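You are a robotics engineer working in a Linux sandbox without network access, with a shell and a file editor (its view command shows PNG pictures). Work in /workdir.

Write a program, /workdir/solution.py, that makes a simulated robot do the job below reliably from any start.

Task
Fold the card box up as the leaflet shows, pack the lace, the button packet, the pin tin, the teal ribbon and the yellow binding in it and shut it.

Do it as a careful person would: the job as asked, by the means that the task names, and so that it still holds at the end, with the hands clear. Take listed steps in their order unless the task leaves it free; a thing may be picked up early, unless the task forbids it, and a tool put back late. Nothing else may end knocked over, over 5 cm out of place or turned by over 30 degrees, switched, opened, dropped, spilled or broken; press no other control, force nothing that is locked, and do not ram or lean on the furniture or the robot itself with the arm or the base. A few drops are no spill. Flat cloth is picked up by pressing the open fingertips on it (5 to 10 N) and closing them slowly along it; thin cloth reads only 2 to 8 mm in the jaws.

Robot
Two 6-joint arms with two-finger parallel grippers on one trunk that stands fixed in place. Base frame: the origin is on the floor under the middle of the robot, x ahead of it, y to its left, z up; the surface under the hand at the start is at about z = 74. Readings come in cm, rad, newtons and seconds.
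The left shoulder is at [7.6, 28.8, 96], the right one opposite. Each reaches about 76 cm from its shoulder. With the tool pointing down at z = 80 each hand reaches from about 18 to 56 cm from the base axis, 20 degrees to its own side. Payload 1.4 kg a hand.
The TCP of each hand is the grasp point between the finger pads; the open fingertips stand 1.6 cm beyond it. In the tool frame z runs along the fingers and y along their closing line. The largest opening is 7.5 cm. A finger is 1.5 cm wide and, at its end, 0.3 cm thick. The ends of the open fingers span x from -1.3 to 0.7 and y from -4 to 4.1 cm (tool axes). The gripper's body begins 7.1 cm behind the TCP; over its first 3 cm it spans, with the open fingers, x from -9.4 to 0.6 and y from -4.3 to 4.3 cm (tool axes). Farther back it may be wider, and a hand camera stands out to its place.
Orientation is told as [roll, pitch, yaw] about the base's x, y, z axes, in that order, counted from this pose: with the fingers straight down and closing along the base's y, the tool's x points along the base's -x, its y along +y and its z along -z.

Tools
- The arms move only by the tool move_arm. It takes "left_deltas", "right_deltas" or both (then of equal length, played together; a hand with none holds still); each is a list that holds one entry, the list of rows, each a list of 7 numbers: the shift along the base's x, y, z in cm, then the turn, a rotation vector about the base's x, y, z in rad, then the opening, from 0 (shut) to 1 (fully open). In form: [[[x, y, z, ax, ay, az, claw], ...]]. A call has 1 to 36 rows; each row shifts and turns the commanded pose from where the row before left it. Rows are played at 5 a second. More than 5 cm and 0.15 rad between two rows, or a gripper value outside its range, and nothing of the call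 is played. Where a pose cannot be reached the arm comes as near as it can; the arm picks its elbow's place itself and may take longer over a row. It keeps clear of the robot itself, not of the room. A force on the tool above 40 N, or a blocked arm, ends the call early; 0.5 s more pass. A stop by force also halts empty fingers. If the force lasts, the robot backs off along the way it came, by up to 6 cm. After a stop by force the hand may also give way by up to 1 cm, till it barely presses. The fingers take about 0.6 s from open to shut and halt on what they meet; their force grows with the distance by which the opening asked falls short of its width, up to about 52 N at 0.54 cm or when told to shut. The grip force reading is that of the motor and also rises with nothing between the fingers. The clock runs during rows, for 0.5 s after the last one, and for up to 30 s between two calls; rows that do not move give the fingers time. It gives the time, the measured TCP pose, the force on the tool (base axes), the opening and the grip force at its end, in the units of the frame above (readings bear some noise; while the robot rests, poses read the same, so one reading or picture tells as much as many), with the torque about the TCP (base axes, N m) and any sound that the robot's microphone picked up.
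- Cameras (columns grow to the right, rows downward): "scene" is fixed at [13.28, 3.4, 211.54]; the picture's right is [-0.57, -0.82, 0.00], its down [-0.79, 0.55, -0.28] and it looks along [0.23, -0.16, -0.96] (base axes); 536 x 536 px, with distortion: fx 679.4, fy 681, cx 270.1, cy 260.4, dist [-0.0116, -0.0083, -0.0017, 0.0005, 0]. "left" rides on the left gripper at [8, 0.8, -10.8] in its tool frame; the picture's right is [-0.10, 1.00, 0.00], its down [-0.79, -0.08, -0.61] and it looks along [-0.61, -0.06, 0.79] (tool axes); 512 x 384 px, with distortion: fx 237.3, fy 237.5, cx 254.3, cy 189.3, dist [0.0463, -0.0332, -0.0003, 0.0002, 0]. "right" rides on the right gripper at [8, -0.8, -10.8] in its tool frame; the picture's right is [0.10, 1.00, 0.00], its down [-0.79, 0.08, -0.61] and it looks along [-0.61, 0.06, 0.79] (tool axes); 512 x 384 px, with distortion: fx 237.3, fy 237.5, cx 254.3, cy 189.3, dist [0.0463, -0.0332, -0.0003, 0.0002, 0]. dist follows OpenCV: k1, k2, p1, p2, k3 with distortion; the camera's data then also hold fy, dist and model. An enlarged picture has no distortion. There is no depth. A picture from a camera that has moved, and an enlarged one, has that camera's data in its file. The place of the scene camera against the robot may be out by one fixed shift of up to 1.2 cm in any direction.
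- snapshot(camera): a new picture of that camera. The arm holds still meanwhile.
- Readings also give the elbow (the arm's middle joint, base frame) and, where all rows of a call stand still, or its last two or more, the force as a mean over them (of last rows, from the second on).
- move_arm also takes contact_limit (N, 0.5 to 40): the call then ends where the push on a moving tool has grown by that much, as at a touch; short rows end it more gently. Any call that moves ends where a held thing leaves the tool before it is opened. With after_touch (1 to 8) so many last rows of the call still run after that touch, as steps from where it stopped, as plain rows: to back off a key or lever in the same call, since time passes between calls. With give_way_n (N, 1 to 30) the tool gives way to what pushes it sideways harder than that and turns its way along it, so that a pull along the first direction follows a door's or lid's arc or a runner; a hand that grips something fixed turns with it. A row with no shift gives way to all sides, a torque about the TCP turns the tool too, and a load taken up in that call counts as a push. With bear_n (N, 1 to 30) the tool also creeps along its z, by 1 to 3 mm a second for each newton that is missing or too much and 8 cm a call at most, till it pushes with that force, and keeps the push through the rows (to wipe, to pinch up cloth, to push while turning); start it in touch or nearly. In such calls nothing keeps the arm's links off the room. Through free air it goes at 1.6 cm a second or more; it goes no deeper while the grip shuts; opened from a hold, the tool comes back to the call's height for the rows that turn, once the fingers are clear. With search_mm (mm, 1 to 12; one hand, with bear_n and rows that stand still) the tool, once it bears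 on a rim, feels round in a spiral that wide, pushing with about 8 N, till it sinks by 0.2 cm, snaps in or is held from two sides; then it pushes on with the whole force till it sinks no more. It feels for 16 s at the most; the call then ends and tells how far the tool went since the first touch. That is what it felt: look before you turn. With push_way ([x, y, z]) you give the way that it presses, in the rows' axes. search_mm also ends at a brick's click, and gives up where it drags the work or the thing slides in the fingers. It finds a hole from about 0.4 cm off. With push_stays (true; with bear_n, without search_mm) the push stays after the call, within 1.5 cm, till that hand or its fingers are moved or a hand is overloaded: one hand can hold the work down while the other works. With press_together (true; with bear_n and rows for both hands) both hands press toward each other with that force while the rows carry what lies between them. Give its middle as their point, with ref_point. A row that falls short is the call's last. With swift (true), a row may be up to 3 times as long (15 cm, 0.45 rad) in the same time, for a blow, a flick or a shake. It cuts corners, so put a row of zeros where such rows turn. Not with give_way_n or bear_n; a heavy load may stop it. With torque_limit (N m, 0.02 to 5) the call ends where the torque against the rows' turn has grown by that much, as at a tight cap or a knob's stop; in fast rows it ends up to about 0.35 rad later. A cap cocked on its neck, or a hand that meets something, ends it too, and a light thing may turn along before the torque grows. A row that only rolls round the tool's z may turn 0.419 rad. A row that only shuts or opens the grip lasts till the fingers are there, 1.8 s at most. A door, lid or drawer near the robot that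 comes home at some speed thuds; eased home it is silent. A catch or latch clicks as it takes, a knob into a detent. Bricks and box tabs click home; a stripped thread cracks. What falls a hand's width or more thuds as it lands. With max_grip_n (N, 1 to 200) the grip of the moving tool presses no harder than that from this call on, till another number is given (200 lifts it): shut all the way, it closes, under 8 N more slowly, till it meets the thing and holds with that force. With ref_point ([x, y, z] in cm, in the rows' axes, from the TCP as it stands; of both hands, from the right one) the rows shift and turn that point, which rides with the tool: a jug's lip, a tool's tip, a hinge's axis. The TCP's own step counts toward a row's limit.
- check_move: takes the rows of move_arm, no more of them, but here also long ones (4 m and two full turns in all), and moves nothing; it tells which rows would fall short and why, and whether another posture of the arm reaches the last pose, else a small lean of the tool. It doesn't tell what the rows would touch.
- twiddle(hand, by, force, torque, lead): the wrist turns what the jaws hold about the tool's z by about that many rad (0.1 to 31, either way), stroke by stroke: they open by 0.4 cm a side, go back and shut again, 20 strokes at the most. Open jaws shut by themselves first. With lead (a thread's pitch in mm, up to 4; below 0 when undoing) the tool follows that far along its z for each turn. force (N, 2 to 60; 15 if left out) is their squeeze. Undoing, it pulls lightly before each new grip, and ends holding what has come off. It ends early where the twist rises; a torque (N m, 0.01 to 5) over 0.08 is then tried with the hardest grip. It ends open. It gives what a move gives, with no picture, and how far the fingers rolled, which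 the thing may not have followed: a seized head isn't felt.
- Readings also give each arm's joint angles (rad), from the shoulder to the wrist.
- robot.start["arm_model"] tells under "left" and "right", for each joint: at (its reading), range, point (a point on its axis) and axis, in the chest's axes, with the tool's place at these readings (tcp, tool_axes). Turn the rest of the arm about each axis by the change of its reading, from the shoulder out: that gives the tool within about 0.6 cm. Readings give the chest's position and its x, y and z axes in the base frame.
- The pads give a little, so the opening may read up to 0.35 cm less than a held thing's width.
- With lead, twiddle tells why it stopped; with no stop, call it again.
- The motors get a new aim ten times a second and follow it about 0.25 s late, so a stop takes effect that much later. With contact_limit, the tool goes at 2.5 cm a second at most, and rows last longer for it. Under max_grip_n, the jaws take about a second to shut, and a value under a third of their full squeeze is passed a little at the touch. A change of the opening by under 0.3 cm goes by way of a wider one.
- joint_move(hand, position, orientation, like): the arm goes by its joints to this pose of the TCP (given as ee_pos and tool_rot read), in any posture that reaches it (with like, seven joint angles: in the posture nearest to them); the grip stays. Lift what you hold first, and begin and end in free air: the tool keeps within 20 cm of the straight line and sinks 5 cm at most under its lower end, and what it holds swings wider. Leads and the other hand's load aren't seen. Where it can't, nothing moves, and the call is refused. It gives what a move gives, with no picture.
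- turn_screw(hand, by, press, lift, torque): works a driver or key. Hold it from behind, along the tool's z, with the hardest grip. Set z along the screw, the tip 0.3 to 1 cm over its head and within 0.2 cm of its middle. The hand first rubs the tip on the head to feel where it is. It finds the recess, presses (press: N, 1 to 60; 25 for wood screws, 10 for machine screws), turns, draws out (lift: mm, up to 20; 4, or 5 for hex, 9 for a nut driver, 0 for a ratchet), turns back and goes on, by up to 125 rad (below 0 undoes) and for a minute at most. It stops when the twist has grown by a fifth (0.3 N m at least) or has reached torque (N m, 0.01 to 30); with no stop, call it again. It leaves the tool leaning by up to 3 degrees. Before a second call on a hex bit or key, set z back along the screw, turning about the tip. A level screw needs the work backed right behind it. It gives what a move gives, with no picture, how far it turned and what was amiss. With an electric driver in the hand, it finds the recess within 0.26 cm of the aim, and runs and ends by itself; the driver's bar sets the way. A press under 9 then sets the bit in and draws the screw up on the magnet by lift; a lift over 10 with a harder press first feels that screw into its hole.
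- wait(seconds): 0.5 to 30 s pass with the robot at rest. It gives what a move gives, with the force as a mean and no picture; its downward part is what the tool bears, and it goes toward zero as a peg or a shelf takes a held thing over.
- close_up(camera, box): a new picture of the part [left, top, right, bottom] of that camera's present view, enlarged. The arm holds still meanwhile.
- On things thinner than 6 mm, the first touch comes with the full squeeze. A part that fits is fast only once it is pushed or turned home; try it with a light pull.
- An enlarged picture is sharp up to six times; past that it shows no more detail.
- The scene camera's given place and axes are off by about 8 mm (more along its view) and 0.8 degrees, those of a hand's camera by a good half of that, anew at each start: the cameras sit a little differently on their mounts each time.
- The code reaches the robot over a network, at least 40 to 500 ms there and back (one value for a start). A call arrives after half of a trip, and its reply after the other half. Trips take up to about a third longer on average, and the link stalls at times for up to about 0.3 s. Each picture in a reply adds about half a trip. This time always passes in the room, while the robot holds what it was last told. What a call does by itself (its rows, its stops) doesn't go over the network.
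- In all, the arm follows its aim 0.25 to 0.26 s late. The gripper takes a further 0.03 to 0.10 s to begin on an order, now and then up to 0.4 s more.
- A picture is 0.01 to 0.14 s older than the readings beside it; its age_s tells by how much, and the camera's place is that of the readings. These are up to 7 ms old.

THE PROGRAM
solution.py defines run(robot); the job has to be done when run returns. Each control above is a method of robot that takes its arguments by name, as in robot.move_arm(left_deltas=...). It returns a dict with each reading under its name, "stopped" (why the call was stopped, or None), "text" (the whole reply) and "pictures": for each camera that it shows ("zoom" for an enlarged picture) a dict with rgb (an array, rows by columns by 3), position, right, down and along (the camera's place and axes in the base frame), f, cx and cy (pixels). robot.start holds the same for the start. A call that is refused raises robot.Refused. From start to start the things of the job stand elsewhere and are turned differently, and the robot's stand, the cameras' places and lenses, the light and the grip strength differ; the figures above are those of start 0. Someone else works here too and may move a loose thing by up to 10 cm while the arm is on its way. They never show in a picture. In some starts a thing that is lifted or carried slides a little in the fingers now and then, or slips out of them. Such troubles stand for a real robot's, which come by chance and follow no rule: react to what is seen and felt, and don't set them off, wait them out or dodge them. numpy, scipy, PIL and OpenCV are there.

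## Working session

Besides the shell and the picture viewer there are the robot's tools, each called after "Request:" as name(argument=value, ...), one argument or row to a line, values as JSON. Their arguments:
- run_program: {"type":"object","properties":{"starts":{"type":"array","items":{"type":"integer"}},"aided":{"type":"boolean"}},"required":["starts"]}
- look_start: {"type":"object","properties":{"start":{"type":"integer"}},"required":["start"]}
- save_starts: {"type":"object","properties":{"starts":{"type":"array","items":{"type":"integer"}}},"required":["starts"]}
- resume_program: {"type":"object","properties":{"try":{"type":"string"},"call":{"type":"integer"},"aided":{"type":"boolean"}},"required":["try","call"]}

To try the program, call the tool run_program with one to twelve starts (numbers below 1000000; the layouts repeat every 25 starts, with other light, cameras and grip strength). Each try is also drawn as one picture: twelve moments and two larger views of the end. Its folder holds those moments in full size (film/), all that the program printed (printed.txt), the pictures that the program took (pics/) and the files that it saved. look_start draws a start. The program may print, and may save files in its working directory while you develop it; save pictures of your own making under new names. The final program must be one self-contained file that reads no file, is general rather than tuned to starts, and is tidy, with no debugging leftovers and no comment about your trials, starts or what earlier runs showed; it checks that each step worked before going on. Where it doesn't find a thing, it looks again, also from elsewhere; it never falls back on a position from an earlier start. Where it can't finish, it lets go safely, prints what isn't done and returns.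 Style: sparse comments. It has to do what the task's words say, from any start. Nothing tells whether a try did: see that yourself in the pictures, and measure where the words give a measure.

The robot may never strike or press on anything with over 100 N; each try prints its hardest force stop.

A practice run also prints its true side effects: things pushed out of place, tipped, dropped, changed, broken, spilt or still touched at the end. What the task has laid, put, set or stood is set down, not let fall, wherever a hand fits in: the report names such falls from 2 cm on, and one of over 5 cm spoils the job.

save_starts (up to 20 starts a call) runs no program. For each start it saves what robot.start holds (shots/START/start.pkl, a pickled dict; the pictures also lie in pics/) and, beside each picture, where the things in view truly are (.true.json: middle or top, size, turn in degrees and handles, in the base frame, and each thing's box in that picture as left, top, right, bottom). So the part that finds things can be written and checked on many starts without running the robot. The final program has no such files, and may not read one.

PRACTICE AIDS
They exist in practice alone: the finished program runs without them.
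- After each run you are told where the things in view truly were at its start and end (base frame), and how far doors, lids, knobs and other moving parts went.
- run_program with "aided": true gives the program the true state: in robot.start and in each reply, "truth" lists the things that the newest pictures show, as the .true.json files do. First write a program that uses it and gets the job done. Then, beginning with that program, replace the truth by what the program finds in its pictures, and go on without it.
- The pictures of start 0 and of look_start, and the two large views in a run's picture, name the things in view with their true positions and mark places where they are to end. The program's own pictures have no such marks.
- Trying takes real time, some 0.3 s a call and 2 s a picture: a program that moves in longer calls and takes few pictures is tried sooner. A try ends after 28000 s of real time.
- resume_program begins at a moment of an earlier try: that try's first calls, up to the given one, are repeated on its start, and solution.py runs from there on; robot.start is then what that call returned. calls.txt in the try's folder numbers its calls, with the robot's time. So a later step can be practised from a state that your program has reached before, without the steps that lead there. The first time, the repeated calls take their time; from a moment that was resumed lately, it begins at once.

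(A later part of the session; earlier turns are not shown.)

```bash
cd /workdir && wc -l src/*.py && cat src/a_arm.py src/b_box.py
```

```text
   404 src/a_arm.py
   108 src/b_box.py
   324 src/c_see.py
   145 src/c_work.py
   431 src/d_fold.py
   150 src/e_lid.py
   185 src/f_pack.py
   134 src/g_job.py
    86 src/z_dev.py
  1967 total
import collections
import itertools
import re

import cv2
import numpy as np
from scipy.spatial.transform import Rotation

X, Y, Z = np.eye(3)
DOWN = np.diag([-1.0, 1.0, -1.0])
OPEN = 7.5
JOINT_STIFFNESS = np.array([8000.0, 8000, 8000, 1000, 1000, 1000])  # N cm per rad
rad, deg, norm = np.radians, np.degrees, np.linalg.norm


class Trouble(Exception):
    pass


def vec(*a):
    return np.array(a, float)


def unit(v):
    return np.asarray(v, float) / norm(v)


def sin(a):
    return np.sin(rad(a))


def cos(a):
    return np.cos(rad(a))


def wrap(a, period=360):
    return (a + period / 2) % period - period / 2


def rot(v):
    return cv2.Rodrigues(np.asarray(v, float))[0]


def turn(axis, angle):
    return rot(np.asarray(axis, float) * rad(angle))


def rotvec(R):
    return Rotation.from_matrix(R).as_rotvec()


def heading(a):
    return cos(a) * X + sin(a) * Y


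def bearing(v):
    return deg(np.arctan2(v[1], v[0]))


def attitude(camera, toward=0.0, lean=0.0):
    """Fingers down, the camera on the side `camera`, the wrist then leaned over to the side `toward`."""
    return turn(np.cross(Z, heading(toward)), lean) @ turn(Z, camera - 180) @ DOWN


class Pose:
    """TCP place, tool axes and the opening in cm."""

    def __init__(self, p, R, w=0.0):
        self.p, self.R, self.w = np.asarray(p, float), R, w

    @classmethod
    def placing(cls, point, at, R, w=0.0):
        return cls(at - R @ point, R, w)

    def at(self, point):
        return self.p + np.asarray(point, float) @ self.R.T

    def shifted(self, d):
        return Pose(self.p + d, self.R, self.w)

    def opened(self, w):
        return Pose(self.p, self.R, w)

    def toward(self, other, t):
        return Pose(self.p + t * (other.p - self.p), rot(t * rotvec(other.R @ self.R.T)) @ self.R,
                    self.w + t * (other.w - self.w))


def finger_points(w, depths=(0.0, 1.5, 3.0)):
    """Corners of both fingers' cross sections at these distances from their ends, in the tool frame."""
    return np.array([(x, s * (w / 2 + y), 1.6 - d) for d in depths for s in (-1, 1)
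                     for x in (0.6, -0.5 - d) for y in (0, 0.3 + 0.34 * d)])


def finger_section(R, height, w=0.0):
    """The fingers' level cross section this high above their ends, as offsets from the TCP."""
    low, high = finger_points(w, [0]) @ R.T, finger_points(w, [1]) @ R.T
    return low + (high - low) * ((1.6 * R[2, 2] + height - low[:, 2]) / (high - low)[:, 2])[:, None]


def hand_bulk(pose):
    """Spheres round the hand: centres and radii."""
    y = pose.w / 2
    half = [(0, y, 0.5, 1), (-1.6, y, -3.1, 1.2), (-3.9, y, -3.7, 1), (-5, 2.4, -10.1, 1.7), (-8.3, 2.4, -7.3, 1.7), (-1.1, 2.6, -7.9, 1.7)]
    balls = np.array(half + [(x, -y, z, r) for x, y, z, r in half] +
                     [(-4.6, 0, -8, 3), (-8, 0, -10.2, 1.6), (-4.8, 0, -15, 2.7), (0.4, 0, -11.6, 1.6), (4, 0, -12, 1), (8.1, 0, -11.9, 1.8)])
    return pose.at(balls[:, :3]), balls[:, 3]


class Arm:
    def __init__(self, name, start):
        self.name, self.sign = name, 1.0 if name == 'right' else -1.0
        model, chest = start['arm_model'][name], np.array(start['chest position'])
        self.live = [0, 1, 3, 4, 5, 6]
        self.home, self.limits = np.array(model['at'])[self.live], np.array(model['range'])[self.live]
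        self.points = np.array(model['point'])[self.live] + chest
        self.axes = np.array([unit(model['axis'][i]) for i in self.live])
        self.tcp = np.array(model['tcp']) + chest
        self.tool = Rotation.from_matrix(np.array(model['tool_axes']).T).as_matrix()
        tcp, _, pts, _ = self.forward(np.zeros(6))
        self.foot = vec(*pts[0, :2], pts[1, 2])
        self.offset, self.upper = pts[1, 0] - pts[0, 0], pts[2, 2] - pts[1, 2]
        fore = pts[3] - pts[2]
        self.fore, self.crank = norm(fore[::2]), np.arctan2(-fore[0], fore[2])
        self.wrist = pts[4, 2] - pts[3, 2]
        self.hand = vec(tcp[0] - pts[5, 0], 0, abs(tcp[1] - pts[0, 1]))
        self.error = np.zeros(6)  # true joint angles less their readings
        self.holding = self.adrift = False
        self.read(start)
        self.sent = self.reading

    def read(self, reply):
        R = Rotation.from_euler('xyz', reply[self.name + '_tool_rot']).as_matrix() @ DOWN
        self.reading = Pose(reply[self.name + '_ee_pos'], R, reply[self.name + '_gripper_width'])
        self.q = self.inverse(self.reading)[0]
        self.width = self.reading.w

    def forward(self, q):
        R, t, pts, axes = np.eye(3), np.zeros(3), [], []
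        for p, a, d in zip(self.points, self.axes, q - self.home):
            pts.append(R @ p + t)
            axes.append(R @ a)
            S = rot(a * d)
            t, R = t + R @ (p - S @ p), R @ S
        return R @ self.tcp + t, R @ self.tool, np.array(pts), np.array(axes)

    def inverse(self, pose):
        """Joint angles for a pose, and how far (about cm) it is from the arm's limits."""
        z = pose.R[:, 2]
        w = pose.p - pose.R @ self.hand - self.foot
        azimuth = np.arctan2(w[1], w[0])
        out = vec(np.cos(azimuth), np.sin(azimuth), 0)
        pitch = np.arctan2(z @ out, z[2]) % (2 * np.pi)
        r, up = w @ out - self.offset - self.wrist * np.sin(pitch), w[2] - self.wrist * np.cos(pitch)
        d, a, b = np.hypot(r, up), self.upper, self.fore
        bend = np.arccos(np.clip((d * d - a * a - b * b) / (2 * a * b), -1, 1))
        q2, q3 = np.arctan2(r, up) - np.arctan2(b * np.sin(bend), a + b * np.cos(bend)), bend + self.crank
        x0 = np.cos(pitch) * out - np.sin(pitch) * Z
        swing = np.arccos(np.clip(self.sign * (z[1] * out[0] - z[0] * out[1]), -1, 1))
        roll = self.sign * np.arctan2(-x0 @ pose.R[:, 1], x0 @ pose.R[:, 0])
        q = vec(self.sign * azimuth, q2, q3, pitch - q2 - q3, swing, roll)
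        return q, min(a + b - d, self.margin(q))

    def margin(self, q):
        return 20 * np.minimum(q - self.limits[:, 0], self.limits[:, 1] - q).min()

    def body_room(self, pose):
        centres, radii = hand_bulk(pose)
        plate = norm(np.maximum(0, centres[:, ::2] - (15, 85)), axis=1)
        shoulder = np.hypot(norm(centres[:, :2] - self.foot[:2], axis=1) - 7.5, np.maximum(0, centres[:, 2] - 103))
        return 0.7 + (np.minimum(plate, shoulder) - radii).min()

    def slack(self, pose):
        """How far (about cm) the pose is from the arm's limits and from the robot's body."""
        q, slack = self.inverse(pose)
        return min(slack, self.margin(q - self.error), self.body_room(pose))

    def ease(self, step):
        """The slack of a step (pose, point, force), and of the order for it."""
        slack = self.slack(step[0])
        if slack > 0 and np.any(step[2]):
            order = self.pushing(*step)
            return min(slack, 0.5 + self.inverse(order)[1], self.body_room(order))
        return slack

    def posed(self, q, w):
        return Pose(*self.forward(q)[:2], w)

    @property
    def pose(self):
        return self.posed(self.q + self.error, self.width)

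    def give(self, pose, force, point):
        """How far the soft joints yield while this point of the tool exerts the force."""
        _, _, pts, axes = self.forward(self.inverse(pose)[0])
        return np.cross(axes, pose.at(point) - pts) @ force / JOINT_STIFFNESS

    def lag(self):
        return self.inverse(self.sent)[0] - self.q

    def felt(self, point):
        """The force that this point of the tool exerts, judged by the joints' lag."""
        p, R, pts, axes = self.forward(self.q)
        root = np.sqrt(JOINT_STIFFNESS)
        return np.linalg.lstsq(np.cross(axes, p + R @ point - pts) / root[:, None], self.lag() * root, rcond=None)[0]

    def order(self, pose, give=0.0):
        """The command that brings the hand to the pose; one too far ahead would count as a blocked arm."""
        q = self.inverse(pose)[0] - self.error
        if np.any(give):
            here, ahead = self.posed(q, 0), self.posed(q + give, 0)
            q = q + give / max(1, np.abs(give).max() / 0.3, norm(ahead.p - here.p) / 10.3,
                               norm(rotvec(ahead.R @ here.R.T)) / 0.37)
        return self.posed(q, pose.w)

    def step_to(self, order):
        row = [*(order.p - self.sent.p), *rotvec(order.R @ self.sent.R.T), np.clip(order.w / OPEN, 0, 1)]
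        self.sent = order
        return [float(a) for a in row]

    def pushing(self, pose, point, force):
        """The order that makes this point of the tool exert the force at the pose."""
        return self.order(pose, self.give(pose, force, point))

    def bulk(self, pose):
        """Spheres round the hand, wrist and forearm."""
        _, _, pts, axes = self.forward(self.inverse(pose)[0])
        centres, radii = hand_bulk(pose)
        out = axes[4] * np.sign(axes[4] @ (pts[4] - pts[3]))
        wrist = [pts[4] + 2.8 * out, pts[4], 0.7 * (pts[4] - 4 * out) + 0.3 * pts[3]]
        return np.vstack([centres, wrist, np.linspace(pts[3], pts[2], 5)]), np.r_[radii, 3.6, 2.7, 3.7, 5.2, 3.9, 3.5, 4.2, 6]

    def shapes(self, eye):
        """Point sets whose hulls cover the arm in a picture taken from the eye."""
        pose, joints = self.pose, self.forward(self.q)[2]
        centres, radii = self.bulk(pose)
        ball = np.array([unit(p) for p in itertools.product((-1, 0, 1), repeat=3) if any(p)])
        fingers = pose.at(np.vstack([finger_points(pose.w + 0.2, (-0.2, 3, 6.8)), finger_points(pose.w - 0.3, (0, 8.7))]))
        shapes = [fingers[side * (fingers - pose.p) @ pose.R[:, 1] > -0.2] for side in (-1, 1)]
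        shapes.append(pose.at(list(itertools.product((-9.6, 0.8), (-4.6, 4.6), (-6.9, -12)))))
        if norm(eye - centres[17]) > 5:
            links = ((centres[17], 2, centres[15], 2), (pose.at((-4.6, 0, -10)), 5, joints[4], 6), (joints[4], 6, joints[3], 6),
                     (joints[3], 5.5, joints[2], 6.5), (joints[2], 6.5, joints[1], 6.5), (joints[1], 7.5, self.foot - 10 * Z, 7.5))
            shapes += [np.vstack([a + r * ball, b + s * ball]) for a, r, b, s in links]
        return shapes

    def sweep(self, steps):
        """The bulk at each step (pose, point, force), both where the hand is and where it is told to be."""
        bulks = [self.bulk(p) for pose, point, force in steps for p in (pose, self.order(pose), self.pushing(pose, point, force))]
        return np.vstack([b[0] for b in bulks]), np.concatenate([b[1] for b in bulks])


def gap(a, b):
    return (norm(a[0][:, None] - b[0], axis=2) - a[1][:, None] - b[1]).min()


class Rig:
    def __init__(self, robot):
        self.robot, self.reply, self.safe, self.clicks = robot, robot.start, 83.0, 0
        self.left, self.right = self.arms = Arm('left', robot.start), Arm('right', robot.start)

    def other(self, arm):
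        return self.left if arm is self.right else self.right

    def note(self, reply):
        self.clicks += sum(line.count('click') for line in reply['text'].splitlines() if line.startswith('heard'))
        if 'left_ee_pos' in reply:
            self.reply = reply
            for arm in self.arms:
                arm.read(reply)
        return reply

    def play(self, paths, step=2.0, swing=0.12, hold=0, snap=False, **options):
        """Plays straight lines through each arm's orders; False if the robot stopped or fell short."""
        rows, last = [], [arm.sent for arm in paths]
        for goals in zip(*paths.values()):
            n = max(1, *(int(np.ceil(max(norm(b.p - a.p) / step, norm(rotvec(b.R @ a.R.T)) / swing))) for a, b in zip(last, goals)))
            rows += [[a.opened(b.w if snap else a.w).toward(b, (k + 1) / n) for a, b in zip(last, goals)] for k in range(n)]
            last = goals
        rows += [last] * hold
        for i in range(0, len(rows), 36):
            deltas = {arm.name + '_deltas': [[arm.step_to(row[k]) for row in rows[i:i + 36]]] for k, arm in enumerate(paths)}
            reply = self.note(self.robot.move_arm(**deltas, **options))
            if reply['stopped']:
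                for arm in self.arms:
                    arm.sent, arm.adrift = arm.reading.opened(arm.sent.w), True
                return False
            if short := re.search(r'as far as the arm can: row (\d+)', reply['text']):
                for arm, order in zip(paths, rows[i + int(short[1]) - 1]):
                    arm.sent, arm.adrift = order, True
                return False
        return True

    def find_aim(self, arm):
        """A call that ended early leaves the robot's aim unknown; in free air, a move to where the hand stands sets it."""
        if arm.adrift and not arm.holding:
            here, read = arm.reading.opened(arm.sent.w), {key: list(map(float, self.reply[arm.name + '_' + key])) for key in ('ee_pos', 'tool_rot', 'joint angles')}
            log('adrift', arm.name, arm.sent.p - here.p, deg(arm.lag()))
            try:
                self.note(self.robot.joint_move(hand=arm.name, position=read['ee_pos'], orientation=read['tool_rot'], like=read['joint angles']))
            except self.robot.Refused as e:
                log('refused', e)
            arm.sent, arm.adrift = here, False

    def send(self, arm, orders, **options):
        return self.play({arm: orders}, **options)

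    def go(self, arm, *poses, **options):
        return self.send(arm, [arm.order(p) for p in poses], **options)

    def route(self, arm, goal, height, margin=1.5):
        """Poses that lead to the goal at the height or above and round the other arm, or None."""
        def above(pose):
            for lean in (0, 8, 16, 24, 0):
                high = Pose(pose.p, turn(np.cross(Z, heading(bearing(arm.foot - pose.p))), lean) @ pose.R, pose.w)
                high = high.shifted(Z * max(0, height - high.at(finger_points(pose.w))[:, 2].min()))
                if high.p[2] < pose.p[2] + 2 or arm.slack(high) > 1:
                    break
            return high

        def leg(a, b):
            return [above(arm.posed(q, goal.w)) for q in np.linspace(a, b, int(np.abs(b - a).max() / 0.15) + 2)[1:]]
        other = self.other(arm)
        taken = other.bulk(other.pose), other.bulk(other.sent)
        here = arm.pose.opened(arm.sent.w)

        def room(pose):
            bulk = arm.bulk(pose)
            return min(gap(bulk, taken[0]), gap(bulk, taken[1]), arm.slack(pose) + 1)
        need = min(margin, room(here) - 0.2, room(goal) - 0.2)
        qa, qb = arm.inverse(above(here))[0], arm.inverse(above(goal))[0]
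        random = np.random.default_rng(0)
        for spread in np.linspace(0, 1, 120):
            via = qa + (qb - qa) * (0.5 + random.choice((-0.5, 0.5), 6) * (spread > 0) * random.random(6) ** 0.5)
            via += spread * random.normal((-0.2, 0, 0, 0, 0, 0), (0.3, 0.3, 0.3, 0.3, 0.2, 0.5))
            way = leg(qa, via) + leg(via, qb)
            if all(room(pose) > need for pose in way[:-1]):
                return [above(here), *way, goal]

    def travel(self, arm, goal, height, room=5.0):
        """Brings the hand to the goal; the other arm makes way unless it holds something."""
        other = self.other(arm)
        if not other.holding and gap(arm.bulk(goal), other.bulk(other.pose)) < room:
            self.park(other)
        for attempt in range(3):
            if arm.adrift:
                self.let_up(arm, 1)
            way = self.route(arm, goal, height, 2.5 + attempt) or self.route(arm, goal, height, 1.2)
            if (way is None or attempt) and not other.holding:
                self.park(other)
                way = self.route(arm, goal, height, 2.5)
            if way and self.go(arm, *way, step=4.5, swing=0.14, snap=True):
                return
        raise Trouble('the %s hand cannot get where it is needed' % arm.name)

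    def park(self, arm):
        goal = Pose(vec(27, -34 * arm.sign, max(94, self.safe + 2)), attitude(180 + 10 * arm.sign), arm.sent.w)
        if way := self.route(arm, goal, self.safe, 2.5) or self.route(arm, goal, self.safe, 1.0):
            self.go(arm, *way, step=4.5, swing=0.14)

    def squeeze(self, arm, force):
        self.send(arm, [arm.sent.opened(0)], max_grip_n=force)
        self.send(arm, [arm.sent], hold=1)

    def settle(self, arm, pose, rounds=2):
        """Takes up the joints' friction, so that the hand truly stands at the pose."""
        for _ in range(rounds):
            if norm(arm.pose.p - pose.p) < 0.15:
                break
            self.send(arm, [arm.order(pose, 0.8 * arm.lag())])

    def touch(self, arm, pose, point, depth=1.8):
        """Lowers the hand until it bears lightly on what lies under the point; gives the pose there."""
        self.go(arm, pose.shifted(0.5 * Z), step=1.0)
        for down in np.arange(0.3, depth, 0.45):
            before = arm.pose.at(point)[2]
            self.go(arm, pose.shifted(-down * Z), step=0.4)
            if before - arm.pose.at(point)[2] < 0.15:
                break
        return arm.pose.opened(pose.w)

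    def bear(self, arm, pose, point, force, **options):
        return self.send(arm, [arm.pushing(pose, point, force)], step=0.8, swing=0.05, **options)

    def let_up(self, arm, by=3.0):
        if arm.adrift:
            by = max(by, min(5, self.safe - arm.pose.p[2]))
        here, arm.holding = arm.pose.opened(arm.sent.w), False
        self.go(arm, here.shifted(0.5 * Z), here.shifted(by * Z), step=2.0, swing=0.08)
        self.find_aim(arm)

    def follow(self, arm, steps, gain=0.5, limit=25):
        """Leads the hand through (pose, point, expected force), making up for what it falls behind.
        False if it is stopped, or has to push harder than the limit."""
        extra = np.zeros(6)
        for pose, point, force in steps:
            give = arm.give(pose, force, point)
            if not self.send(arm, [arm.order(pose, give + extra)], step=1.0, swing=0.06):
                return False
            trace(arm, point)
            if norm(arm.felt(point)) > limit:
                return False
            extra += gain * (arm.lag() - give - extra)
        return True


TABLE, THICK = 74.0, 0.3


def mirrored(half):
    return half + [(-u, v) for u, v in half[::-1]]


def blank():
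    """name: parent, a point on the crease, the way out from it, outline; (u, v) in cm from the base's middle."""
    panels = {
        'base': (None, (0, 0), (1, 0), mirrored([(9.15, -8.15), (9.15, 8.15)])),
        'front': ('base', (0, -8.15), (0, -1), mirrored([(9.2, -12.96), (9.2, -8.15)])),
        'top': ('front', (0, -12.96), (0, -1), mirrored([(8.8, -13.63), (8.8, -12.96)])),
        'inner': ('top', (0, -13.63), (0, -1), mirrored([(3.3, -18.15), (3.55, -18.45), (6.55, -18.45),
                                                         (6.8, -18.15), (8.6, -18.15), (8.8, -13.63)])),
        'back': ('base', (0, 8.15), (0, 1), mirrored([(9.15, 8.15), (9.15, 12.96)])),
        'lid': ('back', (0, 12.96), (0, 1), mirrored([(8.7, 12.96), (8.7, 28.25)])),
        'flap': ('lid', (0, 28.25), (0, 1), mirrored([(8.1, 28.25), (7.05, 32.2)])),
    }
    for name, s in (('near', -1), ('far', 1)):
        def side(points):
            return [(s * u, v) for u, v in points[::s]]
        wall = name + ' wall'
        panels[wall] = ('base', (9.15 * s, 0), (s, 0), side([(9.15, -7.85), (13.95, -7.85), (13.95, 7.85), (9.15, 7.85)]))
        panels[name + ' front ear'] = (wall, (9.35 * s, -7.83), (0, -1), side(
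            [(9.35, -13.75), (12.75, -13.75), (13.75, -11.75), (13.75, -7.83), (9.35, -7.83)]))
        panels[name + ' back ear'] = (wall, (9.35 * s, 7.83), (0, 1), side(
            [(9.35, 7.83), (13.75, 7.83), (13.75, 11.3), (12.75, 13.3), (9.35, 13.3)]))
        panels[name + ' wing'] = ('lid', (8.7 * s, 20.6), (s, 0), side(
            [(8.7, 13.6), (9.4, 13.7), (10.2, 14.2), (11.2, 15.3), (12.0, 16.6), (12.65, 18.0), (12.65, 26.0), (8.7, 27.5)]))
    return panels


PANELS = blank()
OUTLINES = [np.c_[panel[3], np.zeros(len(panel[3]))] for panel in PANELS.values()]
SLABS = [np.vstack([outline - Z * THICK / 2, outline + Z * THICK / 2]) for outline in OUTLINES]
BOUNDS = np.array([(outline.min(0), outline.max(0)) for outline in OUTLINES])


def cut_edges(step=0.5):
    """Points along the blank's cut edges: panel number, place, outward normal, and whether open table lies beside it."""
    found, polygons = [], [outline[:, :2].astype('f4') for outline in OUTLINES]
    for k, outline in enumerate(OUTLINES):
        for a, b in zip(outline, np.roll(outline, -1, 0)):
            normal = np.sign(cv2.contourArea(polygons[k], True)) * unit(np.cross(b - a, Z))
            n = int(norm(b - a) / step) + 1
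            for p in a + (np.arange(n)[:, None] + 0.5) / n * (b - a):
                clear = [all(cv2.pointPolygonTest(other, tuple(p[:2] + d * normal[:2]), False) < 0 for other in polygons) for d in (0.1, 0.3, 0.6, 1)]
                if clear[0]:
                    found.append((k, p, normal, all(clear)))
    return map(np.array, zip(*found))


EDGE_PANEL, EDGE_POINT, EDGE_NORMAL, EDGE_OPEN = cut_edges()


class Box:
    """Where the base lies, and each panel's angle to its parent; the inner wall's is counted from the front wall."""

    def __init__(self, origin, yaw, angle=None):
        self.origin, self.yaw = vec(*origin[:2], TABLE), yaw
        self.angle = dict(angle or dict.fromkeys(PANELS, 0.0))

    def changed(self, steps):
        """A copy with these amounts added to x, y, yaw or the panels' angles."""
        return Box(self.origin + (steps.get('x', 0), steps.get('y', 0), 0), self.yaw + steps.get('yaw', 0),
                   {name: a + steps.get(name, 0) for name, a in self.angle.items()})

    @property
    def R(self):
        return turn(Z, self.yaw)

    def at(self, u, v, z=0.0):
        return self.origin + self.R @ (u, v, z)

    def local(self, p):
        return (p - self.origin) @ self.R

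    def frames(self):
        """For each panel, R and t that take the flat blank's (u, v, height over the card's middle) to where it is."""
        frames = {'base': (self.R, self.origin + Z * THICK / 2)}
        angle = dict(self.angle, top=min(82, self.angle['inner']), inner=max(0, self.angle['inner'] - 82))
        for name, (parent, hinge, out, _) in PANELS.items():
            if parent:
                (R, t), hinge = frames[parent], vec(*hinge, 0)
                S = R @ turn((out[1], -out[0], 0), angle[name])
                frames[name] = S, t + (R - S) @ hinge
        return frames

    def corners(self):
        return np.vstack([outline @ R.T + t for outline, (R, t) in zip(OUTLINES, self.frames().values())])

    def crease(self, name):
        """A point on the panel's crease, the way the unfolded panel points, and the way it first moves."""
        parent, hinge, out, _ = PANELS[name]
        R, t = self.frames()[parent]
        return R @ (*hinge, 0) + t, R @ (*out, 0), R @ Z

    def clearance(self, points, skip=(), above=1.0, radii=0.0):
        """How far these points, or spheres round them, stay from the panels that reach up this high."""
        least = 99.0
        for (name, (R, t)), outline, bounds in zip(self.frames().items(), OUTLINES, BOUNDS):
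            if name not in skip and (outline @ R[2] + t[2]).max() > TABLE + above:
                p = (points - t) @ R
                least = min(least, (norm(p - np.clip(p, *bounds), axis=-1) - radii).min())
        return least
```

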